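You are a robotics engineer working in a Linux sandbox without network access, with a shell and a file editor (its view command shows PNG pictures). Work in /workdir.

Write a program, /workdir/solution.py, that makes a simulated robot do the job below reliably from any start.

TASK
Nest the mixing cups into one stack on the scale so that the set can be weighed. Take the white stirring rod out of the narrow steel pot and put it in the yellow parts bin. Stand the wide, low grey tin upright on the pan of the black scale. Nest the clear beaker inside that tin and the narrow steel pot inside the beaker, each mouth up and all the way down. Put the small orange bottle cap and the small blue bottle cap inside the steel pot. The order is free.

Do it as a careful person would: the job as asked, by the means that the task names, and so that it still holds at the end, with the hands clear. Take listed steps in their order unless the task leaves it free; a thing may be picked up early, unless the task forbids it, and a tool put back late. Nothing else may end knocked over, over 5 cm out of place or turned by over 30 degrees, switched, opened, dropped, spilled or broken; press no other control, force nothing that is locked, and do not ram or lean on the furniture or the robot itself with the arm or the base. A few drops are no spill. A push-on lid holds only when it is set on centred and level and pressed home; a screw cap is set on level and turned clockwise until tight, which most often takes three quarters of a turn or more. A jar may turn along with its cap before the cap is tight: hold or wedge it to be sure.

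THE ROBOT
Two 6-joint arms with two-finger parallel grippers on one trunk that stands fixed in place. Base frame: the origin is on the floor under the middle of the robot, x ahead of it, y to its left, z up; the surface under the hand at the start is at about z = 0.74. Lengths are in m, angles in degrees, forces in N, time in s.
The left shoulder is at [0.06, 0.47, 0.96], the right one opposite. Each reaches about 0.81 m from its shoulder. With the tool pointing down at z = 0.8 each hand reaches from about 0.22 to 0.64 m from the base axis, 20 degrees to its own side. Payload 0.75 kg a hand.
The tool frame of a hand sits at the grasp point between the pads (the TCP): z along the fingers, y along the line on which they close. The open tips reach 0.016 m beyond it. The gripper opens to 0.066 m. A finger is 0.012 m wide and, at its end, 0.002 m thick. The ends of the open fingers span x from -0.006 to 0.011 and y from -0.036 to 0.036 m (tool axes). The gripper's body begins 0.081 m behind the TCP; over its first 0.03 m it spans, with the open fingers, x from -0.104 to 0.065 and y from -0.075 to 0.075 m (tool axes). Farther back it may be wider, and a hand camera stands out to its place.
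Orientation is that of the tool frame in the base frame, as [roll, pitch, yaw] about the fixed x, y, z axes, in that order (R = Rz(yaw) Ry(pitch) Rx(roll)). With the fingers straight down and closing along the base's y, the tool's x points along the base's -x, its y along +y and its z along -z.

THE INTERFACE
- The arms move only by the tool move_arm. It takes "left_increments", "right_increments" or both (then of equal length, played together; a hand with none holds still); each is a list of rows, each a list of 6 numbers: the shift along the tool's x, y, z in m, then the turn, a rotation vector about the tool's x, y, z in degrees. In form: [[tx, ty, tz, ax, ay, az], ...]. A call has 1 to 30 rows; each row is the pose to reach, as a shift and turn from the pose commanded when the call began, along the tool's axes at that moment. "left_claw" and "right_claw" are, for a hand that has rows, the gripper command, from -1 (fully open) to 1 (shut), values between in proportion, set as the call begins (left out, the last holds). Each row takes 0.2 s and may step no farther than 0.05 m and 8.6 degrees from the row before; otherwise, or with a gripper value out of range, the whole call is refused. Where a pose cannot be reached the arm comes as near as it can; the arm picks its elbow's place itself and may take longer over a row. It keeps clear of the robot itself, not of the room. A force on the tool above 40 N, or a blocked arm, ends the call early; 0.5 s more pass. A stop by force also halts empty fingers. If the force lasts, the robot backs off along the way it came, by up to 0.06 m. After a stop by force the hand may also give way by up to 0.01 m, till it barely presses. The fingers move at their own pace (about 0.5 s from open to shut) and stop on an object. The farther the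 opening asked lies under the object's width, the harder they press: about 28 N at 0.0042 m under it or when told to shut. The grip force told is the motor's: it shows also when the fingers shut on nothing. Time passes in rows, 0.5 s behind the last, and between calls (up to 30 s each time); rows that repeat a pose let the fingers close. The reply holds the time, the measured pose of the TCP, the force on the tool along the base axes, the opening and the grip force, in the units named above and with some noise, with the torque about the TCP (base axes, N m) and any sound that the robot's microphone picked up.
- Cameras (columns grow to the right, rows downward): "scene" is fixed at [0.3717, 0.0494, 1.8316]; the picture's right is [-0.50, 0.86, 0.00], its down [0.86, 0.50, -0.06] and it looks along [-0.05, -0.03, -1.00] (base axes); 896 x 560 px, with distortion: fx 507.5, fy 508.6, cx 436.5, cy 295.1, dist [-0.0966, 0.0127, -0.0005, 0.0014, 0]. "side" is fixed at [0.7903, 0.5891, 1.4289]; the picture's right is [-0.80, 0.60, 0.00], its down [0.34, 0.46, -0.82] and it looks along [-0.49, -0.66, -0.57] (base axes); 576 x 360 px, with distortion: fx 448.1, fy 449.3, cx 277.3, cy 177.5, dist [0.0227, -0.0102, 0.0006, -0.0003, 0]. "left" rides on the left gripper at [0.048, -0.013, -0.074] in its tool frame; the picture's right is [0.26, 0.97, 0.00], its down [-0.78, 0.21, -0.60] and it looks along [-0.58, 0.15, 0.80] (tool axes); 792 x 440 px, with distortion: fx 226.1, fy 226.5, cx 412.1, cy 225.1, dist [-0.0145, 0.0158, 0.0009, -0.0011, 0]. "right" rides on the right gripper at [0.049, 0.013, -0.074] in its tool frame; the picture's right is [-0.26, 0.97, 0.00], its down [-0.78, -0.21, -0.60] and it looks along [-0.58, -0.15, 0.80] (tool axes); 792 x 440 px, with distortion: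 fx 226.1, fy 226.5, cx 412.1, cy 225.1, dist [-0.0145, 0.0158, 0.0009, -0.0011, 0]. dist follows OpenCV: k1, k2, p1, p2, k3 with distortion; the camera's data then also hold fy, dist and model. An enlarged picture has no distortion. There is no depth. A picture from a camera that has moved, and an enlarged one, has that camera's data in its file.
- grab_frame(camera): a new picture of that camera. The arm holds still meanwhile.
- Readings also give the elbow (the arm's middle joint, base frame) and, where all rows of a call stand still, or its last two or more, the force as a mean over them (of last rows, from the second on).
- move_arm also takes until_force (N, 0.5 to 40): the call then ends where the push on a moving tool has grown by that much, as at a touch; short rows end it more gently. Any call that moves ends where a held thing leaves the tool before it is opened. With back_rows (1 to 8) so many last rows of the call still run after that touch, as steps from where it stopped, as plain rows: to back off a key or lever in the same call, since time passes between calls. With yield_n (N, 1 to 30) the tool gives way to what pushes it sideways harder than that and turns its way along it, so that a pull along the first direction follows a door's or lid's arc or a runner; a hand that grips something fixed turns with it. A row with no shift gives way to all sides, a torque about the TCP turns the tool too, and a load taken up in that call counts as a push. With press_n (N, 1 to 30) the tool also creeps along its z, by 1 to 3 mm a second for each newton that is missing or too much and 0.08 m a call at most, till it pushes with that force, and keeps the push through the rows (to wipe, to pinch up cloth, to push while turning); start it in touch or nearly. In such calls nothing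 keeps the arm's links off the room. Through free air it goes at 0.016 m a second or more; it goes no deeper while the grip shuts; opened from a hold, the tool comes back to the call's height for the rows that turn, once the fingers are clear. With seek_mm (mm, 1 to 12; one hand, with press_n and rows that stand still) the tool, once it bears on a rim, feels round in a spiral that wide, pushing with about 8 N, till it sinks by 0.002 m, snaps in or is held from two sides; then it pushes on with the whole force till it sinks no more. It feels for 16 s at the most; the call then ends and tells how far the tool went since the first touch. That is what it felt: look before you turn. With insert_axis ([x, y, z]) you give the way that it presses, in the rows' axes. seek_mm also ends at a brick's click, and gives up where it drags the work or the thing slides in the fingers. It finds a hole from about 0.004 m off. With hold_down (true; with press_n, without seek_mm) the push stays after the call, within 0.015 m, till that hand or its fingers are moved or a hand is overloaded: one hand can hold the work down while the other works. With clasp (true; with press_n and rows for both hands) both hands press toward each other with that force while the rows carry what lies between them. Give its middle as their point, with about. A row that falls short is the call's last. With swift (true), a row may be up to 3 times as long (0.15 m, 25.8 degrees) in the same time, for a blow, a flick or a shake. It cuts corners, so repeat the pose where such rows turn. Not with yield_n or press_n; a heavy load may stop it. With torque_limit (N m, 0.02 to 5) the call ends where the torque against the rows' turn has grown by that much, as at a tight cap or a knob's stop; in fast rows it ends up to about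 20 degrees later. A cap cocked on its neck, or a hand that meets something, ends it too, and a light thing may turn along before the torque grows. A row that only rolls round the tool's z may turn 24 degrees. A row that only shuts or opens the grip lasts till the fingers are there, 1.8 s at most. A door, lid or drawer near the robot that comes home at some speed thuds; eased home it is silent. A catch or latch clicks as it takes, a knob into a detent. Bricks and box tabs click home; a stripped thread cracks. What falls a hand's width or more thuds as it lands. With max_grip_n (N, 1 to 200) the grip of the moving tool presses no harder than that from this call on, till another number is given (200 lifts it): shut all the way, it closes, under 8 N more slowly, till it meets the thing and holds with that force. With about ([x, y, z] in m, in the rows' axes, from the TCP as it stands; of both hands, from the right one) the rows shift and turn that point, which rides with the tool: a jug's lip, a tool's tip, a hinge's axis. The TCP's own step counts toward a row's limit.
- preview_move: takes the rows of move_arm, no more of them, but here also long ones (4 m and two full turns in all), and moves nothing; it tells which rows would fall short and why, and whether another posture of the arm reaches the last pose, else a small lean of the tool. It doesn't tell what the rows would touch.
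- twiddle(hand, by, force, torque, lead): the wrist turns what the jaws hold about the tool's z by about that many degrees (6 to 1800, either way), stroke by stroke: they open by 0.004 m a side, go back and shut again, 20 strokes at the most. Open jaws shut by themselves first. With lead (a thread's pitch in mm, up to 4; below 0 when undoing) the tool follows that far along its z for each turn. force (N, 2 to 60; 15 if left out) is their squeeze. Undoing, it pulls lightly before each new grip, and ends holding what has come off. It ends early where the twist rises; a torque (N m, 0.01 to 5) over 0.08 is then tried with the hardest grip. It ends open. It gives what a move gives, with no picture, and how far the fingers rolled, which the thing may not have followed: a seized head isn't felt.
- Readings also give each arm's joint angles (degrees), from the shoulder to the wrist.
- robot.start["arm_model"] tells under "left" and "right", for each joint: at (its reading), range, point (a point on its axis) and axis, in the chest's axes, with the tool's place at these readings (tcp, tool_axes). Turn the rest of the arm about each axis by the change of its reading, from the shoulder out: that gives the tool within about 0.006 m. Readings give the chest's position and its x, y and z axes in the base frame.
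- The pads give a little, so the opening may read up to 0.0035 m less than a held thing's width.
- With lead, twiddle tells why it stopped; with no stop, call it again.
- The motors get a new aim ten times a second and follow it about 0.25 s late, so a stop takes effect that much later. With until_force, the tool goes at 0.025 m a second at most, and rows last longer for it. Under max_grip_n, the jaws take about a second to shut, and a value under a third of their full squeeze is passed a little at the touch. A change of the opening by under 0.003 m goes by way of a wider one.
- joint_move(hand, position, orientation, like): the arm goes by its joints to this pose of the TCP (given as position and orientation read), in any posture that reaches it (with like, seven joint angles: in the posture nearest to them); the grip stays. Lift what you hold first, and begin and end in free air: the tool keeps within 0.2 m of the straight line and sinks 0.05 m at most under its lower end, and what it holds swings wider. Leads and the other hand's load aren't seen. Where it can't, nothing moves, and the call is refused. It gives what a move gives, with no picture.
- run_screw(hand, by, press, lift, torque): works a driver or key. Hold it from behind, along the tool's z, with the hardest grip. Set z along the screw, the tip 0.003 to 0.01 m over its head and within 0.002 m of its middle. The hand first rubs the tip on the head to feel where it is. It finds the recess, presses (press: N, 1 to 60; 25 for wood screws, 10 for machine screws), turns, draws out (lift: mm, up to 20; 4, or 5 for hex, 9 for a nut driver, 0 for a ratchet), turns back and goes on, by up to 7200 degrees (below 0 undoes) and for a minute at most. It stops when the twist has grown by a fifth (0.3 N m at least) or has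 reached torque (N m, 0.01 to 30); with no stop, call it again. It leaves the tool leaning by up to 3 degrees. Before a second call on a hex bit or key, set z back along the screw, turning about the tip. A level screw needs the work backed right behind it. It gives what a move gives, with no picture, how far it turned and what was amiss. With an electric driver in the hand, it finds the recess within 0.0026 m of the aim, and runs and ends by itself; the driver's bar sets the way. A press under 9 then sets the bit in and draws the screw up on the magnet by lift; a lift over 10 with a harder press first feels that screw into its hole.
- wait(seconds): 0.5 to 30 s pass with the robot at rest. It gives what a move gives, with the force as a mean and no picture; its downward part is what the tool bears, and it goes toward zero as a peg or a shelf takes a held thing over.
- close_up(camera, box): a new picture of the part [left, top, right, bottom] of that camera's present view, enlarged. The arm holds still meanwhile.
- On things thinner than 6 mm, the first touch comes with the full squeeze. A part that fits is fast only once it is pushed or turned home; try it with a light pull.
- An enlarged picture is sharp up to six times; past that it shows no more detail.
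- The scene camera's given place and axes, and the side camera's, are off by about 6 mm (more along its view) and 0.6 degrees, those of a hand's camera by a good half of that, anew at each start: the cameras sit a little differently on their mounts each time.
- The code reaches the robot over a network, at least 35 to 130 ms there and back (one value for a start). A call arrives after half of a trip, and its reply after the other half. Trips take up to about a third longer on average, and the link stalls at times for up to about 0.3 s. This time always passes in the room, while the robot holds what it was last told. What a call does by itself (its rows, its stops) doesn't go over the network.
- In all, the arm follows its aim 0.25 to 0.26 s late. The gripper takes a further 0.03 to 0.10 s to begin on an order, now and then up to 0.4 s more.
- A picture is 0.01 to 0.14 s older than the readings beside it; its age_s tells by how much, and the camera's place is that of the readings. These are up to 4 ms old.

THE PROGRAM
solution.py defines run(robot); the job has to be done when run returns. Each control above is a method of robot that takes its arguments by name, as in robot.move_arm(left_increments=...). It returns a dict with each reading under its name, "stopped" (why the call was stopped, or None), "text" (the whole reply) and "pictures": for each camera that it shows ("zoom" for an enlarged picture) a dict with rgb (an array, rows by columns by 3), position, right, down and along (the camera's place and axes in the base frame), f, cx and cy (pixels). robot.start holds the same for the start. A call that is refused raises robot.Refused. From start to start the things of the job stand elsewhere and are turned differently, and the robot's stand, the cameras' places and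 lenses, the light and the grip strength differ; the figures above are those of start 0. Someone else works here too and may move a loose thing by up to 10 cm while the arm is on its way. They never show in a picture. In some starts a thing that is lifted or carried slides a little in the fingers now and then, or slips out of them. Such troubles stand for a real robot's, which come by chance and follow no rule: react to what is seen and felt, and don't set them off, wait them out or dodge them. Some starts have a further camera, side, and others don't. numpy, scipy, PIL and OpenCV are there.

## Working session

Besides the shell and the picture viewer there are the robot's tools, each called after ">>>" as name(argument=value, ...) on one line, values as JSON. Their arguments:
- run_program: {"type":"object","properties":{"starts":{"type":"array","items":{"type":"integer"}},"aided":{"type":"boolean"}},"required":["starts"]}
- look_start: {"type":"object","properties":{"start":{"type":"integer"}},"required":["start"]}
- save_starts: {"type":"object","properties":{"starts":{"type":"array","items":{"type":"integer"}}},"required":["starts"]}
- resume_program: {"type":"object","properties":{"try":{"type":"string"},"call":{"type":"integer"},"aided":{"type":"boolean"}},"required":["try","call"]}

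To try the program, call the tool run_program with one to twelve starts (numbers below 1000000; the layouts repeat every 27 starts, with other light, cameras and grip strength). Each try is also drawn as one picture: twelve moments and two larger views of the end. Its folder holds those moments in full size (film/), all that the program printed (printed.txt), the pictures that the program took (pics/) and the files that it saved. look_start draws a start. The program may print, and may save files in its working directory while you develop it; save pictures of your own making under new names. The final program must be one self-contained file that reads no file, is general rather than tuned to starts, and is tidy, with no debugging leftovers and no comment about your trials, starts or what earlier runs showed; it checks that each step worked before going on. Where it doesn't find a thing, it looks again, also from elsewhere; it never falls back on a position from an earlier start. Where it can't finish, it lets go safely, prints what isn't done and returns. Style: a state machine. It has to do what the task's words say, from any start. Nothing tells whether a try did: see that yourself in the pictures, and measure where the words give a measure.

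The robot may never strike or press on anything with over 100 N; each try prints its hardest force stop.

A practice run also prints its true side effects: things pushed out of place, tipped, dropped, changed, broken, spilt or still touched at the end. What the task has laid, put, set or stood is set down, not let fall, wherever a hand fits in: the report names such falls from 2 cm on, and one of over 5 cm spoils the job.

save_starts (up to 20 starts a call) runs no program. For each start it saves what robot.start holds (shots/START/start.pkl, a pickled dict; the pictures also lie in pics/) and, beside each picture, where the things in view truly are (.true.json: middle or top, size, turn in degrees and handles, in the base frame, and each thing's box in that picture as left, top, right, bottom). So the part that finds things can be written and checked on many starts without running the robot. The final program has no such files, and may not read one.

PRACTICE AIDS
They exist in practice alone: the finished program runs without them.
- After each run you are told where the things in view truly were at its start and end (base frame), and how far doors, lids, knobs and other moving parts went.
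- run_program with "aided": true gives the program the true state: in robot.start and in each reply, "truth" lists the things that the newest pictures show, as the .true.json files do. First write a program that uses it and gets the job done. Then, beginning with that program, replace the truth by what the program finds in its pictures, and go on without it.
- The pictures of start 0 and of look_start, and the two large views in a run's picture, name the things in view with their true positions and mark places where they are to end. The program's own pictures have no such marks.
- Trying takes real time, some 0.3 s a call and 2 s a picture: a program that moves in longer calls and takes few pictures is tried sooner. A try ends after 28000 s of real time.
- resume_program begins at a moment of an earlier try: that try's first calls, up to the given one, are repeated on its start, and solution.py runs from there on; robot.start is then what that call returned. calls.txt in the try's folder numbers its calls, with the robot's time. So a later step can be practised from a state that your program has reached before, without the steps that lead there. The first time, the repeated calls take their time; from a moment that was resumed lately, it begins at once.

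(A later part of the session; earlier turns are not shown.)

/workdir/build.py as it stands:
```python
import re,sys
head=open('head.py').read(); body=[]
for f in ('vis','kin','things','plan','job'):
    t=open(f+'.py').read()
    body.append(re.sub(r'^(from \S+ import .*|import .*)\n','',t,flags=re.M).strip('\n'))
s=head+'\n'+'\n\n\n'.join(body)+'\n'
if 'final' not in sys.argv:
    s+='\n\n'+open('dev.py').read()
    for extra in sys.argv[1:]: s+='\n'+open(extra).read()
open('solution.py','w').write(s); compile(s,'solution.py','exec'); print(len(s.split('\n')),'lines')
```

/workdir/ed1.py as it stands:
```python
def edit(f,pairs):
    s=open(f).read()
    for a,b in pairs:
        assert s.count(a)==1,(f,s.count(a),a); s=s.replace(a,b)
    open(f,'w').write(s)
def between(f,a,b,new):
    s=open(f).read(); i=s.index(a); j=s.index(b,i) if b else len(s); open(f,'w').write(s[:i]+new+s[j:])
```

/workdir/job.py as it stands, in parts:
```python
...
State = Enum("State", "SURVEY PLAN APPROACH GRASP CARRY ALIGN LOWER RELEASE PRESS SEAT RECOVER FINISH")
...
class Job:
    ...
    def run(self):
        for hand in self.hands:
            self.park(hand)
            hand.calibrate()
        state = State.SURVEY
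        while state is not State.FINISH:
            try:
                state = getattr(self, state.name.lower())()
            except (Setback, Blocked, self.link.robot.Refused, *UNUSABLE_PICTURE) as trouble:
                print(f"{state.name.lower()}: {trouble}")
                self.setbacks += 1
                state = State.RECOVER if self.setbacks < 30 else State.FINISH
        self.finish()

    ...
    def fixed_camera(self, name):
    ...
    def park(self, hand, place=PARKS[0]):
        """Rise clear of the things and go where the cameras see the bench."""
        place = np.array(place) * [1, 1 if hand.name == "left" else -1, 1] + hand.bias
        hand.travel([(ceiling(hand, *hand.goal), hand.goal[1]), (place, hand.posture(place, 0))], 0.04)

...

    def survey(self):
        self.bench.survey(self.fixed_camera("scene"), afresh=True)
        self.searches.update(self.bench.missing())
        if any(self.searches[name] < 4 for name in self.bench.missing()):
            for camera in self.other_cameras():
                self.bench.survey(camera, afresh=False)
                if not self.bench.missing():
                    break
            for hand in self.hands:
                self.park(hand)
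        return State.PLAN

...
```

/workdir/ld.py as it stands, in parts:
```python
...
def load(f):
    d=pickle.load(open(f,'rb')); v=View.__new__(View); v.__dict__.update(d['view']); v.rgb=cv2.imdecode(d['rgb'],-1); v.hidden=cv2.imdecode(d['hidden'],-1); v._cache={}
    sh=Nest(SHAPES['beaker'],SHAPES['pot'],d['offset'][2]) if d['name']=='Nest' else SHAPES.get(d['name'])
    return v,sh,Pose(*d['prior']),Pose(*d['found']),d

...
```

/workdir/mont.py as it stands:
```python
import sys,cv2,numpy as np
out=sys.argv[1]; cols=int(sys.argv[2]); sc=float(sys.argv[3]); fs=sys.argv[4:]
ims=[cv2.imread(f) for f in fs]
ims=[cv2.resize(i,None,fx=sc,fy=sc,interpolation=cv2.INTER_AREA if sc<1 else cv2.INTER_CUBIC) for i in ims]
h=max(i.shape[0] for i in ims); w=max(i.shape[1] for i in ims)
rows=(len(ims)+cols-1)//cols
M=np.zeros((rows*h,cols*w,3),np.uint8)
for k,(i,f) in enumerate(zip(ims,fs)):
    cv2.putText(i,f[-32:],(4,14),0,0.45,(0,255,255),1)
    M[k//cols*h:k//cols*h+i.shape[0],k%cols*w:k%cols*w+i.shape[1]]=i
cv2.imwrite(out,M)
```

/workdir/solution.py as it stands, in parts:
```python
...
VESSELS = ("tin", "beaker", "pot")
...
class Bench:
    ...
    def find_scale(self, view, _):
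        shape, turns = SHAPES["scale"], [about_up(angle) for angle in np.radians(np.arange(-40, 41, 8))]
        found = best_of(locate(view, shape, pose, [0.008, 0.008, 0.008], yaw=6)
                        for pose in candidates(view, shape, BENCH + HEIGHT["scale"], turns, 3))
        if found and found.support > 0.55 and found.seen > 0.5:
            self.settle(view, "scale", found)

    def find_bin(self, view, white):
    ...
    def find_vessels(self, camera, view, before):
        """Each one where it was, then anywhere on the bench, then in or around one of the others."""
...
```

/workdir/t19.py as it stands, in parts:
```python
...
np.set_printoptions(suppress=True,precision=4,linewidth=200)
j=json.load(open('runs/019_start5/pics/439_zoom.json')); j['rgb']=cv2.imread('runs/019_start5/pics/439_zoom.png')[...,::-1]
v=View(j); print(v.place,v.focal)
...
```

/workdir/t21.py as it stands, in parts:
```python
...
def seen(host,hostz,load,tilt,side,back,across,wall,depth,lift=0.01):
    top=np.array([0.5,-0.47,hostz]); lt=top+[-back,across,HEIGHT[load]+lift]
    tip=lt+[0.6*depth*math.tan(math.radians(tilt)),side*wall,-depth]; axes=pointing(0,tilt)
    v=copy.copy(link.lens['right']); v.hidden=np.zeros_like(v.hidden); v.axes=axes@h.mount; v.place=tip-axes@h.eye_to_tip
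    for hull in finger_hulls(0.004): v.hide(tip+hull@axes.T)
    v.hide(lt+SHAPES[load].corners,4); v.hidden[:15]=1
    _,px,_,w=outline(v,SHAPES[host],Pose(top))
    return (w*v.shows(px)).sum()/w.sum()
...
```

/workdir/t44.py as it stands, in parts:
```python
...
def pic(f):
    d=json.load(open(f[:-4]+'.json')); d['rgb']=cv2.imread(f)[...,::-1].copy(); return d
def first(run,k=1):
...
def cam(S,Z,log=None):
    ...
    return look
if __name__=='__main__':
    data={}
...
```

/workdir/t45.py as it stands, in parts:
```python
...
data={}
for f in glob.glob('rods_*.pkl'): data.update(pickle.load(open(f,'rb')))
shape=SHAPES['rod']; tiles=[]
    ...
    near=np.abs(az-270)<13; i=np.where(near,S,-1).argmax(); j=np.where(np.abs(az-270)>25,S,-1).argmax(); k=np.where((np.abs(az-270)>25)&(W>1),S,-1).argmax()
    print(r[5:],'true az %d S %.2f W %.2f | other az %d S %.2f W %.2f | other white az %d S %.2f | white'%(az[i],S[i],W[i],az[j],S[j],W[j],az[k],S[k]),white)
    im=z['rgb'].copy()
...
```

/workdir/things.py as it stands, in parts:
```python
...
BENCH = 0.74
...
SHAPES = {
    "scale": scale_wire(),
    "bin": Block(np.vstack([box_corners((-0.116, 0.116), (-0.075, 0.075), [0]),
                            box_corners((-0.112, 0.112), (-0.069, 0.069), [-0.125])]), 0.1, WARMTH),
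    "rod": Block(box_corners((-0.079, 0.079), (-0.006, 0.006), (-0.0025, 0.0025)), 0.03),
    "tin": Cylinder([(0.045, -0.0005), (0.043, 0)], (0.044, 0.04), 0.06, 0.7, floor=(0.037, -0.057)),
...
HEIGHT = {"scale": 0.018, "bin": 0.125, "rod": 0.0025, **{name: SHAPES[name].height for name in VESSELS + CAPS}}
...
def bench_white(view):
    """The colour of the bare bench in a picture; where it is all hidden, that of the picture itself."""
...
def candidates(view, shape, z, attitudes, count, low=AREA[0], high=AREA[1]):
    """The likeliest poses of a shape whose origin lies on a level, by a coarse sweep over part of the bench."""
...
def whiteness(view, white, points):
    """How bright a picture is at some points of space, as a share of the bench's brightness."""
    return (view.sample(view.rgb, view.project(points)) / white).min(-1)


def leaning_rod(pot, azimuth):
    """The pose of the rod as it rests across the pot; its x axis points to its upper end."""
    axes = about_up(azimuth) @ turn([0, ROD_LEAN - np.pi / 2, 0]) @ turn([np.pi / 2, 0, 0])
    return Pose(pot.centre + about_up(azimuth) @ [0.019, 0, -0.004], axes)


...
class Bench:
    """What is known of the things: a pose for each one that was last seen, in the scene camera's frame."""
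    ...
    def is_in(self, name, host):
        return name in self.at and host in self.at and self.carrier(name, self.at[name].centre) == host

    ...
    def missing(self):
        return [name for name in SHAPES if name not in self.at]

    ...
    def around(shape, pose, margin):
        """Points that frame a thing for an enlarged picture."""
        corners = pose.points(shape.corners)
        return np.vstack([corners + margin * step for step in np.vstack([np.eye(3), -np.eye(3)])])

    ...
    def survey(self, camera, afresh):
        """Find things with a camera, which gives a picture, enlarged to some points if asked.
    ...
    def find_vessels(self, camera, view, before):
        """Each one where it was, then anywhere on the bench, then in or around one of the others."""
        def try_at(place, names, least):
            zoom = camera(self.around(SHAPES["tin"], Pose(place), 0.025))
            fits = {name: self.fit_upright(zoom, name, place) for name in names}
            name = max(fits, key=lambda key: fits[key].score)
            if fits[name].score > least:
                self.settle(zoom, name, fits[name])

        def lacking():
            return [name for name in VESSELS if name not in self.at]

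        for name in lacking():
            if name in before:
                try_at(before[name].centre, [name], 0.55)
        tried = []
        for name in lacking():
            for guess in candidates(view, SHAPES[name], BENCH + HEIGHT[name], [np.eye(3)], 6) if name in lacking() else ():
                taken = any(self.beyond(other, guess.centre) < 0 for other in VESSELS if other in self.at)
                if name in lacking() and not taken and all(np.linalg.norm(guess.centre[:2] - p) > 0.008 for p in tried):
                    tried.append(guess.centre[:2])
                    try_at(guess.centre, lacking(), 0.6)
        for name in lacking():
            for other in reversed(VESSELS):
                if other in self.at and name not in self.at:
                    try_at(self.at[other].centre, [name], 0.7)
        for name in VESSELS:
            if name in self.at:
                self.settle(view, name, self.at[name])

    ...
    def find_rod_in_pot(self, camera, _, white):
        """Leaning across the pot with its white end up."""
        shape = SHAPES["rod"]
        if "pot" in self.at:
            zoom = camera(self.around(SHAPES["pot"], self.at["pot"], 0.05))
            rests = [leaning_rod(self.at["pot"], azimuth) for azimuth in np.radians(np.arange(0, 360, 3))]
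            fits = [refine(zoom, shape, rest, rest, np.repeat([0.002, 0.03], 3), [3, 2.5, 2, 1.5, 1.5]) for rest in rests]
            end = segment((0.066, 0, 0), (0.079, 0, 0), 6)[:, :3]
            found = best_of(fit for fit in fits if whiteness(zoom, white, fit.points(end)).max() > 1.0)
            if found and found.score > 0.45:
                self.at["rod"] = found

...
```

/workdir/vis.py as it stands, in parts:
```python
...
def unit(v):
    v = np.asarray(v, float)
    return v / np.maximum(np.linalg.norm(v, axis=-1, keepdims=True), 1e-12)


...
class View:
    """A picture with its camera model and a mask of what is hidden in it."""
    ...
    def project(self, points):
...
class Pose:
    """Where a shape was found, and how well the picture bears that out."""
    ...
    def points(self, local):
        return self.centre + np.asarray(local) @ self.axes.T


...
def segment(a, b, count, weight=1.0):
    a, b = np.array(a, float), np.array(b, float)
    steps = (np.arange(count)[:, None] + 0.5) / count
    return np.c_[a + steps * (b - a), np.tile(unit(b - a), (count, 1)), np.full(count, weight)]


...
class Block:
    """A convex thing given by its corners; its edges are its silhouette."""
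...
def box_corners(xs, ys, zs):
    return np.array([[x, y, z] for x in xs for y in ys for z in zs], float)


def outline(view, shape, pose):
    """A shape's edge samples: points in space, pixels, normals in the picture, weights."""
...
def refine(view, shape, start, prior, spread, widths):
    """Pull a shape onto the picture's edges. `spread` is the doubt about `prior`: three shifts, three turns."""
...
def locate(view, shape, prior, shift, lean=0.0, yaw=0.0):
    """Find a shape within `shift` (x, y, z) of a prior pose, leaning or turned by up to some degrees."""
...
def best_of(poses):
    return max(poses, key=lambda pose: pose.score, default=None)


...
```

```bash
cd /workdir && cat > t46.py <<'E'
from t44 import *
data={}
for f in glob.glob('rods_*.pkl'): data.update(pickle.load(open(f,'rb')))
shape=SHAPES['rod']; tiles=[]
for n in ['041_start227','036_start81','036_start179','036_start1','041_start222','036_start178','041_start216','036_start0']:
    c,A,white,z=data['runs/'+n]
    zoom=View(z); pot=Pose(c,A); rest=leaning_rod(pot,-np.pi/2)
    im=z['rgb'].copy(); pts,pix,_,_=outline(zoom,shape,rest)
    for p in pix: cv2.circle(im,tuple(np.int32(np.rint(p))),1,(255,0,0),-1)
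    for p in zoom.project(pot.points(SHAPES['pot'].rim)): cv2.circle(im,tuple(np.int32(np.rint(p))),1,(0,255,0),-1)
    m=zoom.project(pot.centre+[0,-0.015,0.01]).astype(int); im=cv2.getRectSubPix(im,(380,380),tuple(map(float,m)))
    cv2.putText(im,n,(10,20),0,.6,(255,255,0),1); tiles.append(im)
cv2.imwrite('v/a.png',np.vstack([np.hstack(tiles[i:i+4]) for i in range(0,len(tiles),4)])[...,::-1])
E
python t46.py; sed -n '/^class Block/,/^class Cylinder/p;/^def outline/,/^def edge_jac/p' vis.py; grep -n -i -A8 '"stirring rod"' shots/0/*/000_scene.true.json shots/0/*.true.json 2>/dev/null | head -30
```

```text
class Block:
    """A convex thing given by its corners; its edges are its silhouette."""

    def __init__(self, corners, size, mix=GREY):
        self.corners, self.size, self.mix = np.array(corners, float), size, mix

    def edges(self, eye):
        local = (self.corners - eye) @ swing(UP, self.corners.mean(0) - eye)
        ring = self.corners[cv2.convexHull(np.float32(local[:, :2] / local[:, 2:]), returnPoints=False)[:, 0]]
        return np.vstack([segment(a, b, 1 + int(10 * np.linalg.norm(b - a) / self.size))
                          for a, b in zip(ring, np.roll(ring, 1, 0))])


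def box_corners(xs, ys, zs):
    return np.array([[x, y, z] for x in xs for y in ys for z in zs], float)


def outline(view, shape, pose):
def outline(view, shape, pose):
    """A shape's edge samples: points in space, pixels, normals in the picture, weights."""
    """A shape's edge samples: points in space, pixels, normals in the picture, weights."""
    edges = shape.edges(pose.axes.T @ (view.place - pose.centre))
    edges = shape.edges(pose.axes.T @ (view.place - pose.centre))
    points = pose.centre + edges[:, :3] @ pose.axes.T
    points = pose.centre + edges[:, :3] @ pose.axes.T
    pixels = view.project(points)
    pixels = view.project(points)
    tangent = unit(view.project(points + 1e-4 * edges[:, 3:6] @ pose.axes.T) - pixels)
    tangent = unit(view.project(points + 1e-4 * edges[:, 3:6] @ pose.axes.T) - pixels)
    return points, pixels, np.c_[tangent[:, 1], -tangent[:, 0]], edges[:, 6]
    return points, pixels, np.c_[tangent[:, 1], -tangent[:, 0]], edges[:, 6]




def edge_jacobian(view, pose, points, pixels, normals):
def edge_jacobian(view, pose, points, pixels, normals):
    """How far each edge sample moves across its edge for a shift and a turn of the shape."""
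    slope = np.stack([((view.project(points + 1e-4 * step) - pixels) * normals).sum(1) / 1e-4 for step in np.eye(3)], 1)
    return np.c_[slope, np.cross(points - pose.centre, slope)]


def moved(pose, twist):
    return Pose(pose.centre + twist[:3], turn(twist[3:]) @ pose.axes)


def sweep(view, shape, pose, twists, shrink):
    """Coarse score of a shape at each of many small displacements from a pose."""
    points, _, normals, weights = outline(view, shape, pose)
    maps = view.edge_maps(shape.mix, shrink)
    bins = np.rint(np.arctan2(normals[:, 1], normals[:, 0]) * 8 / np.pi).astype(int) % 8
    scores = []
    for chunk in np.array_split(twists, 1 + len(twists) // 1000):
        pixels = view.project(pose.centre + chunk[:, None, :3] + (points - pose.centre) @ turn(-chunk[:, 3:]))
        u, v = (np.clip((pixels[..., k] + 0.5) / shrink + 0.5, 0, maps.shape[2 - k] - 1).astype(int) for k in (0, 1))
        scores.append(np.where(view.shows(pixels), maps[bins, v, u], UNSEEN) @ weights / weights.sum())
    return np.concatenate(scores)


def best_apart(places, scores, count, gap):
    """Indices of the best places that lie at least `gap` apart."""
    chosen, scores = [], scores.copy()
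    while len(chosen) < count and scores.max() > -1:
        chosen.append(int(scores.argmax()))
        scores[np.linalg.norm(places - places[chosen[-1]], axis=1) < gap] = -2
    return chosen


def edge_profiles(view, mix, pixels, normals, span):
    """Edge clarity along each normal, kept at its peaks only, with their exact offsets."""
    offsets = np.arange(-math.ceil(span) - 1.5, math.ceil(span) + 2, 0.5)
    tangents = np.c_[-normals[:, 1], normals[:, 0]]
    line = pixels[:, None] + offsets[:, None] * normals[:, None]
    tone = sum(view.sample(view.tone(mix), line + k * tangents[:, None]) for k in (-3, -1.5, 0, 1.5, 3)) / 5
    slope = np.abs(tone[:, 3:] - tone[:, :-3]) / 1.5
    before, here, after = slope[:, :-2], slope[:, 1:-1], slope[:, 2:]
    peak = (here > before) & (here >= after)
    exact = (offsets[3:] + offsets[:-3])[1:-1] / 2 + 0.25 * (after - before) / np.maximum(2 * here - before - after, 1e-6)
    return np.where(peak, clarity(here), 0), np.where(peak, exact, 0)


def unlikeliness(twists, spread):
    squares = (twists / np.maximum(spread, 0.001)) ** 2
    return (0.004 * squares + 0.002 * squares ** 2).sum(-1)


def refine(view, shape, start, prior, spread, widths):
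    """Pull a shape onto the picture's edges. `spread` is the doubt about `prior`: three shifts, three turns."""
    pose = Pose(start.centre, start.axes)
    stiffness = np.diag(1 / spread ** 2)
    for index, width in enumerate(widths):
        points, pixels, normals, weights = outline(view, shape, pose)
        visible = weights * view.shows(pixels)
        away = np.r_[pose.centre - prior.centre, rotvec_of(pose.axes @ prior.axes.T)]
        clear, offsets = edge_profiles(view, shape.mix, pixels, normals, 2.5 * width)
        match = clear * np.exp(-0.5 * (offsets / width) ** 2)
        pick = np.arange(len(match)), match.argmax(1)
        if index < len(widths) - 1:
            trust = visible * match[pick] / (width * width + 1.0)
            jacobian = edge_jacobian(view, pose, points, pixels, normals)
            pose = moved(pose, np.linalg.solve(jacobian.T @ (jacobian * trust[:, None]) + stiffness,
                                               jacobian.T @ (trust * offsets[pick]) - stiffness @ away))
    pose.seen = visible.sum() / weights.sum()
    pose.support = float(match[pick] @ visible / max(visible.sum(), 1e-6))
    pose.score = pose.support * pose.seen + UNSEEN * (1 - pose.seen) - unlikeliness(away, spread)
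    return pose


def doubt(shift, lean, yaw):
    return 0.7 * np.maximum(np.r_[shift, np.radians([lean, lean, yaw])], 1e-7)


def coarseness(view, shape, pose):
    """By how much a picture may be made smaller with a shape still well drawn in it."""
    return 2 ** int(np.clip(round(math.log2(max(shape.size / view.pixel_size(pose.centre), 1) / 22)), 0, 3))


def polish(view, shape, start, prior, shift, lean=0.0, yaw=0.0):
    """Fit a shape from a start that is nearly right."""
    fine = max(1.0, coarseness(view, shape, prior) / 3.2)
    return refine(view, shape, start, prior, doubt(shift, lean, yaw), fine * np.array([2, 1.6, 1.3, 1.3, 1, 1, 1]))


def locate(view, shape, prior, shift, lean=0.0, yaw=0.0):
    """Find a shape within `shift` (x, y, z) of a prior pose, leaning or turned by up to some degrees."""
    random, spread, shrink = np.random.default_rng(0), doubt(shift, lean, yaw), coarseness(view, shape, prior)
    points, pixels, normals, weights = outline(view, shape, prior)
    jacobian = edge_jacobian(view, prior, points, pixels, normals)
    metric = jacobian.T @ (jacobian * weights[:, None]) / weights.sum()
    twists = random.uniform(-1, 1, (5000, 6)) * spread / 0.7
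    for level in (shrink, shrink, max(shrink // 2, 1)):
        scores = sweep(view, shape, prior, twists, level) - unlikeliness(twists, spread)
        root = np.linalg.cholesky(metric / level ** 2 + np.diag(4 / spread ** 2))
        parents = twists[best_apart(twists @ root, scores, 30, 0.9)]
        children = 0.45 * random.standard_normal((60, len(parents), 6)) @ np.linalg.inv(root)
        twists = np.vstack([parents, (parents + children).reshape(-1, 6)])
    leans = [np.radians([0, 0, 0, size * math.cos(angle), size * math.sin(angle), 0])
             for size in (2, 4.5) if size < 2 * lean for angle in size + np.arange(6) * np.pi / 3]
    found = prior
    for hops in (parents[:12], leans, 0.8 * random.standard_normal((10, 6)) @ np.linalg.inv(root)):
        found = best_of(polish(view, shape, moved(found, hop), prior, shift, lean, yaw) for hop in [np.zeros(6), *hops])
    return found


def best_of(poses):
    return max(poses, key=lambda pose: pose.score, default=None)


def finger_point(opening, side, x, y, back):
    return [x, side * (opening / 2 + y), -back]


def finger_wire(opening):
    """The outline of both finger blades, from the middle between their tips."""
    parts = []
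    for side in (-1, 1):
        ends = [finger_point(opening, side, *p) for p in (
            (0.0038, 0, 0), (-0.0038, 0, 0), (-0.0055, 0.0002, 0.002), (-0.0224, 0.0048, 0.05),
            (0.0052, 0.0032, 0.002), (0.011, 0.015, 0.03))]
        parts += [segment(*ends[0:2], 10), segment(*ends[2:4], 20), segment(*ends[4:6], 20)]
    return Wire(parts, 0.02)


def finger_hulls(opening):
    """Convex pieces that together cover both fingers."""
    blade = [(x, y, back) for back, xs, ys in ((0, (-0.005, 0.005), (0, 0.0025)),
                                               (0.05, (-0.0226, 0.0155), (0.0048, 0.024)))
             for x in xs for y in ys]
    root = [(x, y, back) for back, xs, ys in ((0.05, (-0.0226, 0.018), (0.0048, 0.024)),
                                              (0.058, (-0.026, 0.027), (0.0055, 0.027)),
                                              (0.07, (-0.031, 0.027), (0.0065, 0.027)),
                                              (0.085, (-0.024, 0.018), (0.0065, 0.027)))
            for x in xs for y in ys]
    return [np.array([finger_point(opening, side, *p) for p in piece]) for side in (-1, 1) for piece in (blade, root)]
shots/0/pics/000_scene.true.json:1:{"time_s": 0.0, "things": [{"name": "stirring rod", "centre": [0.319, 0.101, 0.816], "size": [0.012, 0.005, 0.16], "yaw": -90.0, "tilt": 30, "foot_top_z": [0.744, 0.888], "box": [467, 305, 493, 324]}, {"name": "repair kit bin", "centre": [0.458, 0.24, 0.802], "size": [0.15, 0.235, 0.125], "yaw": -1.0, "tilt": 0, "foot_top_z": [0.74, 0.865], "handles": [[0.455, 0.125, 0.805]], "box": [432, 346, 578, 479]}, {"name": "scrap tin", "centre": [0.326, -0.236, 0.77], "size": [0.09, 0.088, 0.06], "yaw": -1.0, "tilt": 0, "foot_top_z": [0.74, 0.8], "box": [309, 211, 355, 256]}, {"name": "bench scale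 pan", "top": [0.487, -0.07, 0.758], "size": [0.146, 0.14], "yaw": -90.0}, {"name": "lab beaker", "centre": [0.52, -0.26, 0.787], "size": [0.075, 0.071, 0.095], "yaw": -4.0, "tilt": 0, "foot_top_z": [0.74, 0.835], "box": [249, 290, 297, 327]}, {"name": "stirrer pot", "centre": [0.319, 0.12, 0.78], "size": [0.064, 0.062, 0.08], "yaw": -90.0, "tilt": 0, "foot_top_z": [0.74, 0.82], "box": [467, 301, 500, 334]}, {"name": "lid", "centre": [0.299, 0.0, 0.748], "size": [0.036, 0.036, 0.016], "yaw": -90.0, "tilt": 0, "foot_top_z": [0.74, 0.756], "box": [429, 272, 446, 289]}, {"name": "lid", "centre": [0.299, -0.13, 0.748], "size": [0.036, 0.036, 0.016], "yaw": -90.0, "tilt": 0, "foot_top_z": [0.74, 0.756], "box": [376, 242, 393, 259]}, {"name": "bench scale tare button", "centre": [0.383, -0.125, 0.759], "handles": [[0.383, -0.125, 0.761]], "moves": "slides", "axis": [0.0, 0.0, -1.0], "now": -0.0, "shut_open": [0.0, 0.002], "box": [362, 281, 370, 289]}, {"name": "bench scale", "centre": [0.469, -0.07, 0.749], "size": [0.17, 0.22, 0.018], "yaw": -90.0, "tilt": 0, "foot_top_z": [0.74, 0.758], "box": [311, 272, 425, 396]}]}
```

View /workdir/v/a.png

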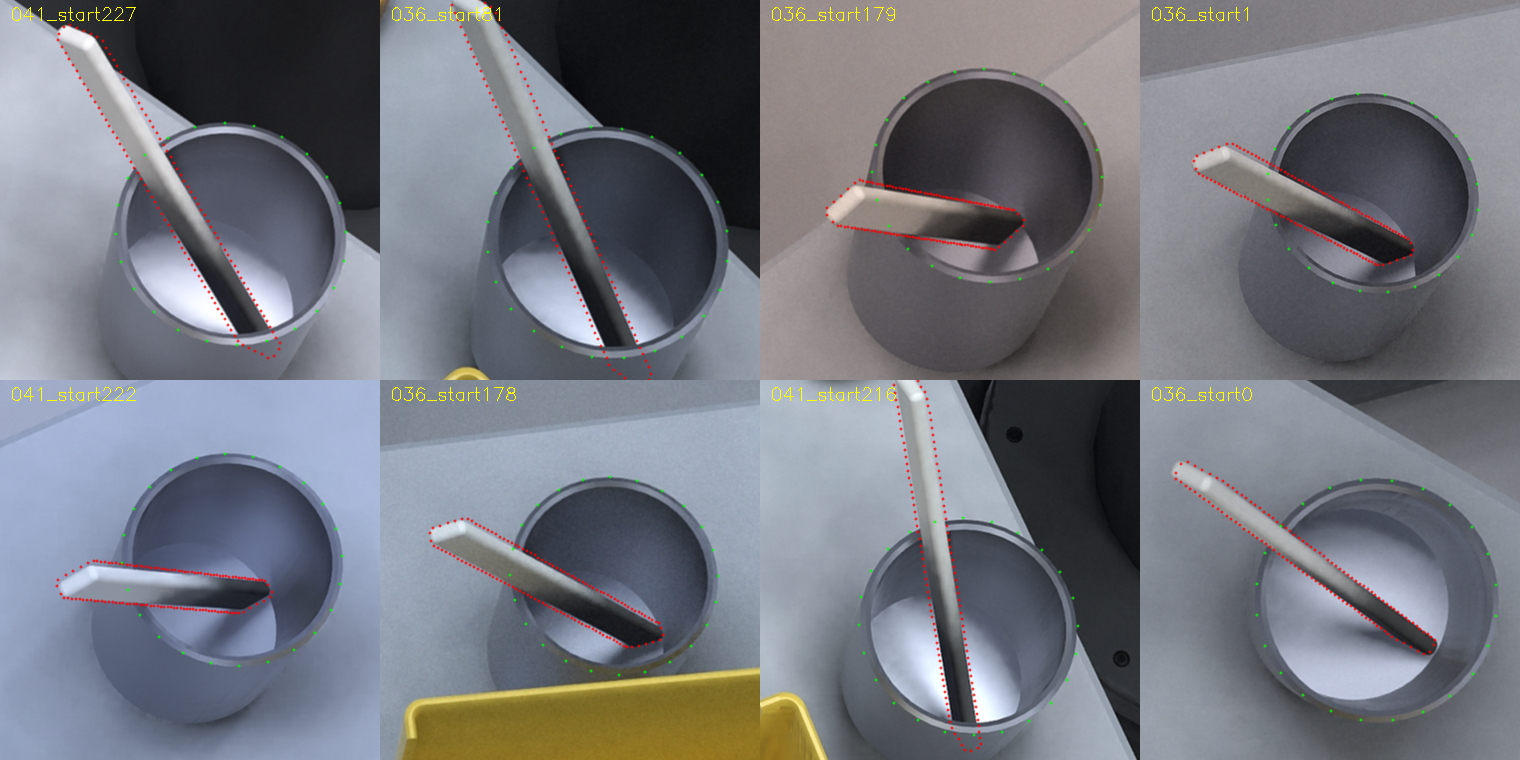

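```bash
cd /workdir && cat > t47.py <<'E'
from t44 import *
data={}
for f in glob.glob('rods_*.pkl'): data.update(pickle.load(open(f,'rb')))
def rounded(rad,half=0.08):
    core=box_corners((-half+rad,half-rad),(-0.006+rad,0.006-rad),(-0.0025+rad,0.0025-rad))
    ball=unit(np.array([p for p in box_corners(*[(-1,0,1)]*3) if p.any()]))*rad
    pts=[c+b for c in core for b in ball if (np.sign(c)*b>=-1e-9).all()]
    return Block(pts,0.03)
def oval(half=0.079):
    return Block([(x,0.006*math.cos(a),0.0025*math.sin(a)) for x in (-half,half) for a in np.arange(12)*np.pi/6],0.03)
def chamf(a,b,half=0.079):
    return Block(np.vstack([box_corners((-half,half),(-0.006,0.006),(-b,b)),box_corners((-half,half),(-a,a),(-0.0025,0.0025))]),0.03)
models={'box':SHAPES['rod'],'r2.4':rounded(0.0024),'r1.8':rounded(0.0018),'oval':oval(),'ch':chamf(0.0045,0.001)}
for k,shape in models.items():
    out=[]
    for r,(c,A,white,z) in sorted(data.items()):
        zoom=View(z); pot=Pose(c,A)
        rests=[leaning_rod(pot,a) for a in np.radians(np.arange(261,280,3))]
        f=best_of(refine(zoom,shape,rest,rest,np.repeat([0.002,0.03],3),[3,2.5,2,1.5,1.5]) for rest in rests)
        end=segment((0.066,0,0),(0.079,0,0),6)[:,:3]
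        out.append((f.score,whiteness(zoom,white,f.points(end)).max(),*(1000*(f.points([0.062,0,0])-leaning_rod(pot,-np.pi/2).points([0.062,0,0])))))
    o=np.array(out); print(k,len(shape.corners),'score min/10%/med',np.percentile(o[:,0],[0,10,50]),'W',np.percentile(o[:,1],[0,10,50]),'end err mean',o[:,2:].mean(0),'max',np.abs(o[:,2:]).max(0),flush=True)
E
timeout 500 python t47.py; cat t43.py | head -30
```

```text
box 8 score min/10%/med [0.41 0.5  0.64] W [0.63 0.81 1.17] end err mean [ 0.52  0.28 -0.23] max [5.17 2.55 1.05]
r2.4 56 score min/10%/med [0.76 0.85 0.93] W [0.71 0.83 1.2 ] end err mean [ 0.56 -0.35  0.05] max [5.25 2.24 1.51]
r1.8 56 score min/10%/med [0.8  0.89 0.96] W [1.08 1.13 1.22] end err mean [ 0.16 -0.47 -0.25] max [1.47 1.69 0.94]
oval 24 score min/10%/med [0.37 0.5  0.64] W [0.63 0.74 1.17] end err mean [0.66 0.55 0.41] max [5.25 2.86 1.54]
ch 16 score min/10%/med [0.82 0.9  0.95] W [0.79 1.12 1.2 ] end err mean [ 0.43 -0.22 -0.05] max [3.32 1.84 0.71]
from t18 import *
def carry_stops(t,hand):
    if 1: return t.flight()
    lp=t.lifted_pose(); over=t.lay_pose(.195); high=np.r_[lp[0][:2],max(lp[0][2],over[0][2])]
    return [(high,hand.eased(high,lp[1])),over,t.lay_pose(.155)]
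for s in range(int(sys.argv[1]),int(sys.argv[2])):
    B,hands=world(s); P=Planner(B,hands); t=P.next(); h=t.hand
    q=h.path(h.tip,h.joints(),[t.look_pose(),t.pick_pose(),t.lifted_pose()],.03)[-1]; h.goal=t.lifted_pose()
    tip,ax=t.pick_pose(); rod=(B.at['rod'].points(segment((-.08,0,0),(.08,0,0),17)[:,:3])-tip)@ax
    rows=h.path(h.goal[0],q,carry_stops(t,h),.005); g=[]
    for j in rows:
        at,A,_,_=h.chain.forward(j); p=at+A@TIP+rod@A.T
        g.append((B.clearance(p,['rod','pot']),B.clearance(p,['rod','bin']),B.clearance(at+A@TIP+gripper_points(.004)@A.T,['rod']),p[0,2]))
    g=np.array(g)*1000; k=g[:,0].argmin()
    print(s,t.key,'head %.0f'%(np.degrees(t.heading-t.azimuth+np.pi)%360-180),'cost %.1f'%t.cost(),'rod-bin %.0f at %d/%d (low z %.0f)  rod-pot %.0f  hand %.0f'%(g[k,0],k,len(g),g[k,3],g[:,1].min(),g[:,2].min()),'q4 %.0f..%.0f'%(np.degrees(min(j[3] for j in rows)),np.degrees(max(j[3] for j in rows))),flush=True)
```

```bash
cd /workdir && python - <<'E'
from ed1 import edit
edit('vis.py',[('''def outline(view, shape, pose):''','''def rounded_corners(halves, radius):
    """Points that span a box with rounded edges, given its half sizes."""
    core = box_corners(*[(radius - half, half - radius) for half in halves])[:, None]
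    return (core + radius * np.sign(core) * unit(box_corners(*[(0, 1)] * 3)[1:])).reshape(-1, 3)


def outline(view, shape, pose):''')])
edit('things.py',[('Block(box_corners((-0.079, 0.079), (-0.006, 0.006), (-0.0025, 0.0025)), 0.03)','Block(rounded_corners((0.08, 0.006, 0.0025), 0.0018), 0.03)')])
E
cat > t48.py <<'E'
from t44 import *
import re
runs=[r for p in sys.argv[1:] for r in sorted(glob.glob('runs/'+p+'*'))]
data={}
for f in glob.glob('rods_*.pkl'): data.update(pickle.load(open(f,'rb')))
for r in runs:
    S,Z=first(r); v=View(S); c=data[r][0] if r in data else np.array([.3,.228,.82])
    C=candidates(v,SHAPES['pot'],BENCH+HEIGHT['pot'],[np.eye(3)],30)
    d=[np.linalg.norm((p.centre-c)[:2]) for p in C]; k=int(np.argmin(d))
    print(r[5:],'rank',k,'d %.0f'%(d[k]*1000),end=' | ',flush=True)
E
timeout 300 python t48.py 041 036 035 & 
cat > t49.py <<'E'
from t44 import *
shape=SHAPES['rod']
def fit(zoom,pot,white):
    az=np.arange(0,360,3); rests=[leaning_rod(pot,a) for a in np.radians(az)]
    fits=[refine(zoom,shape,rest,rest,np.repeat([0.002,0.03],3),[3,2.5,2,1.5,1.5]) for rest in rests]
    end=segment((0.066,0,0),(0.079,0,0),6)[:,:3]
    W=np.array([whiteness(zoom,white,f.points(end)).max() for f in fits]); S=np.array([f.score for f in fits])
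    near=np.abs(az-270)<13; i=np.where(near,S,-1).argmax(); j=np.where(np.abs(az-270)>25,S,-1).argmax(); k=np.where((np.abs(az-270)>25)&(W>.95),S,-1).argmax()
    return 'true az %d S %.2f W %.2f | other az %d S %.2f W %.2f | other white az %d S %.2f'%(az[i],S[i],W[i],az[j],S[j],W[j],az[k],S[k]),(S[i],W[i],S[j],S[k])
if __name__=='__main__':
  for r,side,z,c in (('041_start221','029','032',(.3,.228)),('041_start227','027','029',(.317,.07)),('041_start227','050','053',(.317,.07)),('041_start227','101','103',(.317,.07))):
    P='runs/%s/pics/'%r; v=View(pic(P+side+'_side.png')); zoom=View(pic(P+z+'_zoom.png')); white=bench_white(v)
    f=locate(zoom,SHAPES['pot'],Pose(np.r_[c,.82]),[.02,.02,.02]); print(r,z,f.score,fit(zoom,f,white)[0],flush=True)
  data={}
  for f in glob.glob('rods_*.pkl'): data.update(pickle.load(open(f,'rb')))
  o=np.array([fit(View(z),Pose(c,A),white)[1] for r,(c,A,white,z) in sorted(data.items())]); print('min',o.min(0),'max',o.max(0))
E
timeout 400 python t49.py; wait
```

```text
041_start221 032 0.7298921300309649 true az 270 S 0.77 W 0.84 | other az 18 S 0.87 W 0.24 | other white az 345 S 0.49
041_start216 rank 0 d 2 | 041_start227 029 0.9038690798298417 true az 270 S 0.63 W 1.18 | other az 315 S 0.40 W 0.18 | other white az 324 S 0.36
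041_start217 rank 0 d 1 | 041_start227 053 0.9035525949067289 true az 270 S 0.63 W 1.17 | other az 312 S 0.39 W 0.19 | other white az 207 S 0.31
041_start218 rank 2 d 1 | 041_start227 103 0.8993163448975303 true az 270 S 0.65 W 1.17 | other az 312 S 0.43 W 0.20 | other white az 192 S 0.32
041_start219 rank 1 d 2 | 041_start220 rank 2 d 1 | 041_start221 rank 8 d 5 | 041_start222 rank 1 d 1 | 041_start223 rank 1 d 3 | 041_start224 rank 2 d 2 | 041_start225 rank 3 d 3 | 041_start226 rank 1 d 4 | 041_start227 rank 2 d 3 | 036_start0 rank 1 d 2 | 036_start1 rank 3 d 3 | 036_start165 rank 1 d 1 | 036_start167 rank 2 d 7 | 036_start169 rank 3 d 2 | 036_start170 rank 2 d 6 | 036_start174 rank 2 d 3 | 036_start178 rank 4 d 2 | 036_start179 rank 1 d 5 | 036_start184 rank 0 d 1 | 036_start188 rank 2 d 3 | 036_start81 rank 1 d 2 | 035_start166 rank 2 d 3 | 035_start168 rank 1 d 3 | 035_start169 rank 3 d 2 | 035_start172 rank 0 d 3 | 035_start173 rank 1 d 1 | 035_start176 rank 1 d 2 | 035_start177 rank 1 d 4 | 035_start180 rank 2 d 4 | 035_start181 rank 2 d 3 | 035_start183 rank 0 d 2 | 035_start185 rank 2 d 1 | 035_start186 rank 1 d 2 | min [0.8  1.08 0.34 0.23] max [0.98 1.35 0.71 0.61]
```

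```bash
cd /workdir && python - <<'E'
from ed1 import edit
edit('things.py',[('if found and found.score > 0.45:','if found and found.score > 0.55:'),
('[np.eye(3)], 6) if name in lacking() else ():','[np.eye(3)], 12) if name in lacking() else ():')])
edit('job.py',[('''            for hand in self.hands:
                self.park(hand)
        return State.PLAN
''','''            for hand in self.hands:
                self.park(hand)
            glimpsed = dict(self.bench.at)
            self.bench.survey(self.fixed_camera("scene"), afresh=True)
            self.bench.at = {**glimpsed, **self.bench.at}
        return State.PLAN
'''),
('''    def survey(self):
        self.bench''','''    def survey(self):
        """Look from above. What only another camera finds is then measured from above too, if it shows there."""
        self.bench''')])
E
cat > t50.py <<'E'
from t44 import *
import things
shape=SHAPES['rod']
runs=[r for p in sys.argv[1:] for r in sorted(glob.glob('runs/'+p+'*'))]
for r in runs:
    B=Bench(); o=r[5:]
    for k in range(1,14):
        x=first(r,k)
        if not x: break
        S,Z=x
        if len(Z)<4: continue
        c=cam(S,Z); B.survey(c,True)
        rod=B.at.get('rod'); o+=' | '+('-' if rod is None else 'bin' if B.is_in('rod','bin') else 'POT %.2f'%rod.score if B.is_in('rod','pot') else 'lie %.3f,%.3f'%tuple(rod.centre[:2]))+''.join(' no'+m[:3] for m in B.missing() if m!='rod' and 'cap' not in m)
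    print(o,flush=True)
E
(timeout 420 python t50.py 040 > o1.txt 2>&1 &); timeout 420 python t50.py 039 > o2.txt 2>&1; sleep 5; cat o1.txt o2.txt
```

```text
040_start189 | POT 0.91 | lie 0.544,-0.392 | lie 0.545,-0.392 | lie 0.544,-0.392 | lie 0.545,-0.392 | lie 0.545,-0.392 | lie 0.544,-0.392 | lie 0.545,-0.392 | lie 0.544,-0.392 | bin
040_start203 | POT 0.96 | - | - | - | - | - | - | - | - | - | - | -
039_start189 | POT 0.91 | lie 0.334,0.064 | lie 0.340,0.079 | lie 0.341,0.078 | lie 0.341,0.077 | lie 0.544,-0.392 | lie 0.544,-0.392 | lie 0.544,-0.392 | lie 0.545,-0.392
039_start198 | POT 0.95 | bin
039_start203 | POT 0.96 | - | - | - | - | - | -
039_start208 | POT 0.97 | lie 0.323,0.117 | lie 0.323,0.117 | bin
039_start213 | POT 0.96 | lie 0.446,0.089 | lie 0.446,0.089 | lie 0.445,0.088 | lie 0.445,0.088 | lie 0.445,0.088 | POT 0.83
```

```bash
cd /workdir && P=runs/041_start219/pics; python mont.py v/a.png 4 0.45 $P/218_scene.png $P/238_zoom.png $P/243_zoom.png $P/244_zoom.png $P/246_zoom.png $P/247_zoom.png $P/268_zoom.png $P/278_scene.png $P/279_zoom.png $P/280_zoom.png $P/281_zoom.png $P/302_zoom.png; sed -n 222,262p runs/041_start219/calls.txt | tr '\n' ';'
```

```text
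222 299.7 s move_arm;223 300.9 s move_arm;224 302.1 s move_arm;225 303.2 s move_arm;226 304.4 s move_arm;227 305.6 s move_arm;228 306.8 s move_arm;229 307.9 s move_arm;230 309.1 s move_arm;231 310.3 s move_arm;232 311.4 s move_arm;233 312.6 s move_arm;234 314.2 s move_arm;235 315.7 s move_arm;236 321.9 s move_arm;237 323.3 s move_arm;238 323.4 s close_up;239 325.2 s move_arm;240 326.6 s move_arm;241 328.0 s move_arm;242 329.4 s move_arm;243 330.3 s move_arm;244 332.1 s move_arm;245 335.5 s move_arm;246 336.9 s move_arm;247 336.9 s grab_frame;248 337.9 s close_up;249 338.3 s close_up;250 338.8 s close_up;251 339.3 s close_up;252 339.6 s close_up;253 340.1 s preview_move;254 341.3 s move_arm;255 344.6 s move_arm;256 344.7 s close_up;257 346.5 s move_arm;258 346.6 s close_up;259 348.7 s move_arm;260 349.9 s move_arm;261 351.1 s move_arm;262 351.1 s close_up;
```

View /workdir/v/a.png

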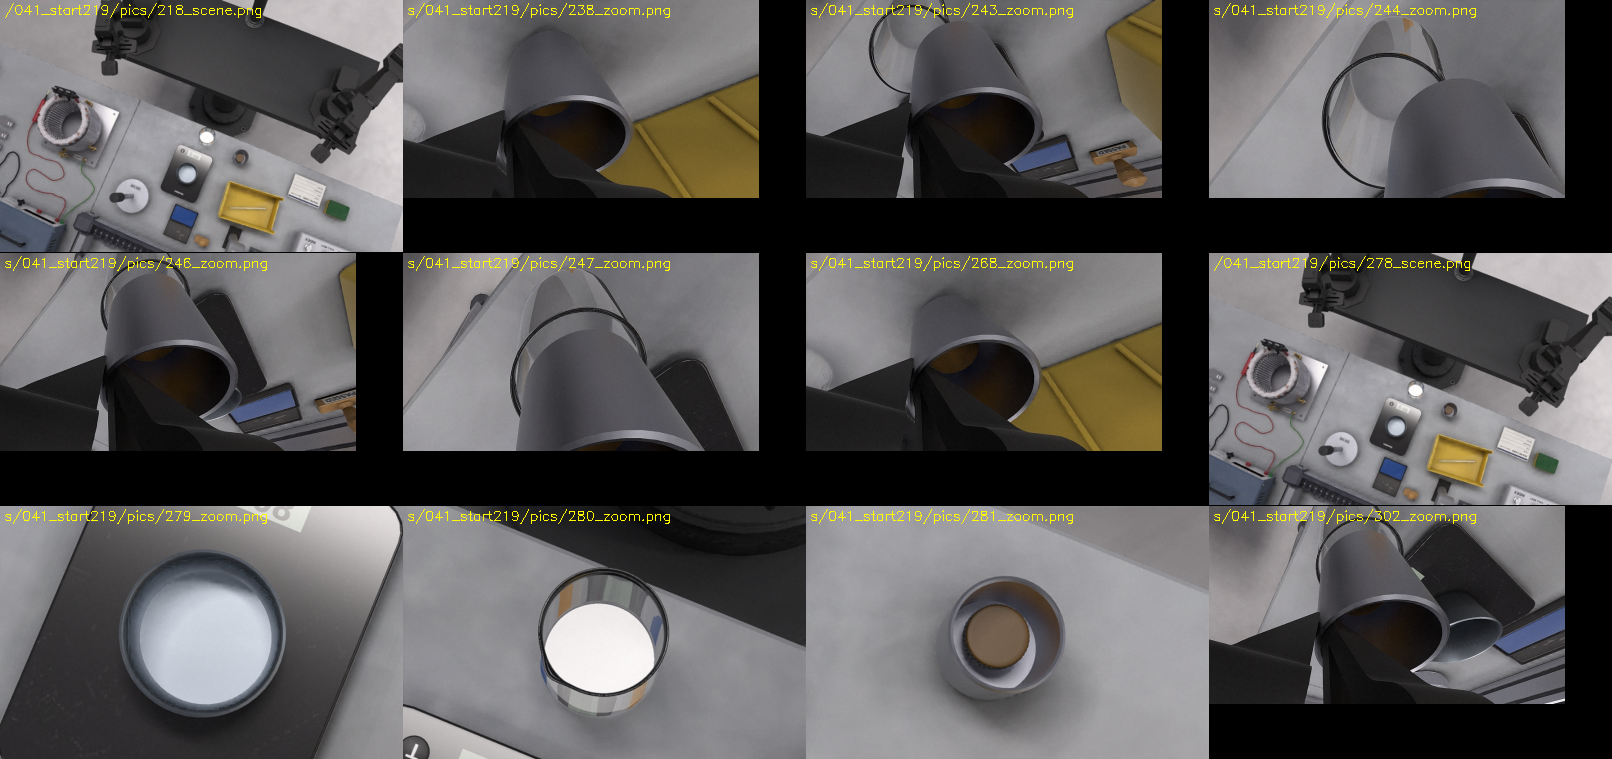

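```bash
cd /workdir && cat o1.txt | tail -2; cat runs/039_start213/printed.txt; cat > t51.py <<'E'
from t44 import *
r='runs/039_start213'; B=Bench(); last=None
for k in range(1,20):
    x=first(r,k)
    if not x: break
    S,Z=x
    if len(Z)<4: continue
    c=cam(S,Z); B.survey(c,True)
    if k>1 and B.is_in('rod','pot'):
        z=c(B.around(SHAPES['pot'],B.at['pot'],0.05)); im=z.rgb.copy()
        for p in outline(z,SHAPES['rod'],B.at['rod'])[1]: cv2.circle(im,tuple(np.int32(np.rint(p))),1,(255,0,0),-1)
        print(k,B.at['rod'].score,B.at['rod'].seen,B.at['rod'].support,B.at['pot'].centre)
        cv2.imwrite('v/a.png',np.hstack([im,S['rgb']])[...,::-1]); break
E
timeout 200 python t51.py
```

```text
040_start189 | POT 0.91 | lie 0.544,-0.392 | lie 0.545,-0.392 | lie 0.544,-0.392 | lie 0.545,-0.392 | lie 0.545,-0.392 | lie 0.544,-0.392 | lie 0.545,-0.392 | lie 0.544,-0.392 | bin
040_start203 | POT 0.96 | - | - | - | - | - | - | - | - | - | - | -
SLIP ('rod', 'bin') [503. 138. 933.]
carry: the left arm stopped: test slip
Not done: the rod is not in its place (bin); the beaker is not in its place (tin); the pot is not in its place (beaker).
8 0.8292434236718783 1.0 0.8476485214228476 [ 0.49 -0.09  0.84]
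```

View /workdir/v/a.png

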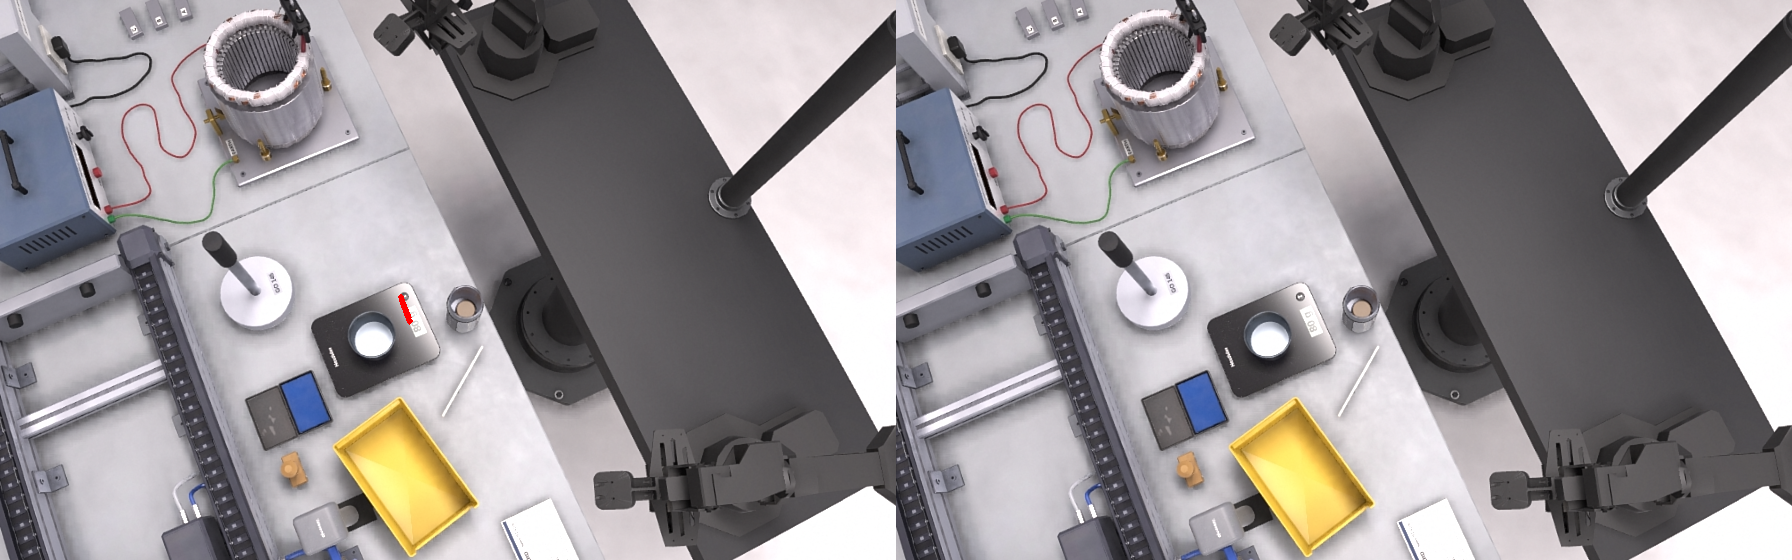

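```bash
cd /workdir; pkill -f t50.py; cat > t52.py <<'E'
from t44 import *
runs=[r for p in sys.argv[1:] for r in sorted(glob.glob('runs/'+p+'*'))]
false,true=[],[]
for r in runs:
    S,Z=first(r); B=Bench(); v=View(S); white=bench_white(v); B.find_scale(v,white); B.find_bin(v,white)
    zs=[View(z) for z in Z]
    def look(points=None):
        return cam(S,Z)(points)
    orig=B.fit_upright; seen=[]
    def spy(view,name,place):
        f=orig(view,name,place)
        if view.focal[0]>1.5*v.focal[0] and name in VESSELS: seen.append((name,f.score,f.centre))
        return f
    B.fit_upright=spy; B.find_vessels(look,v,{})
    for n,s,c in seen:
        if n in B.at and np.linalg.norm((B.at[n].centre-c)[:2])<0.012: true.append(s)
        elif all(np.linalg.norm((B.at[o].centre-c)[:2])>0.02 for o in VESSELS if o in B.at): false.append(s)
print(sys.argv[1:],'true',len(true),np.sort(true)[:4],'false',len(false),np.sort(false)[-5:])
E
(timeout 200 python t52.py 041 > o1.txt 2>&1 &); timeout 200 python t52.py 036; sleep 3; cat o1.txt; python build.py final; diff old/v041/solution.py solution.py
```

```text
['036'] true 36 [0.77 0.82 0.83 0.83] false 13 [0.54 0.54 0.56 0.56 0.56]
['041'] true 36 [0.61 0.83 0.86 0.87] false 20 [0.52 0.54 0.6  0.62 0.68]
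1916 lines
257a258,263
> def rounded_corners(halves, radius):
>     """Points that span a box with rounded edges, given its half sizes."""
>     core = box_corners(*[(radius - half, half - radius) for half in halves])[:, None]
>     return (core + radius * np.sign(core) * unit(box_corners(*[(0, 1)] * 3)[1:])).reshape(-1, 3)
> 
> 
787c793
<     "rod": Block(box_corners((-0.079, 0.079), (-0.006, 0.006), (-0.0025, 0.0025)), 0.03),
---
>     "rod": Block(rounded_corners((0.08, 0.006, 0.0025), 0.0018), 0.03),
1116c1122
<             for guess in candidates(view, SHAPES[name], BENCH + HEIGHT[name], [np.eye(3)], 6) if name in lacking() else ():
---
>             for guess in candidates(view, SHAPES[name], BENCH + HEIGHT[name], [np.eye(3)], 12) if name in lacking() else ():
1176c1182
<             if found and found.score > 0.45:
---
>             if found and found.score > 0.55:
1695a1702
>         """Look from above. What only another camera finds is then measured from above too, if it shows there."""
1704a1712,1714
>             glimpsed = dict(self.bench.at)
>             self.bench.survey(self.fixed_camera("scene"), afresh=True)
>             self.bench.at = {**glimpsed, **self.bench.at}
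```

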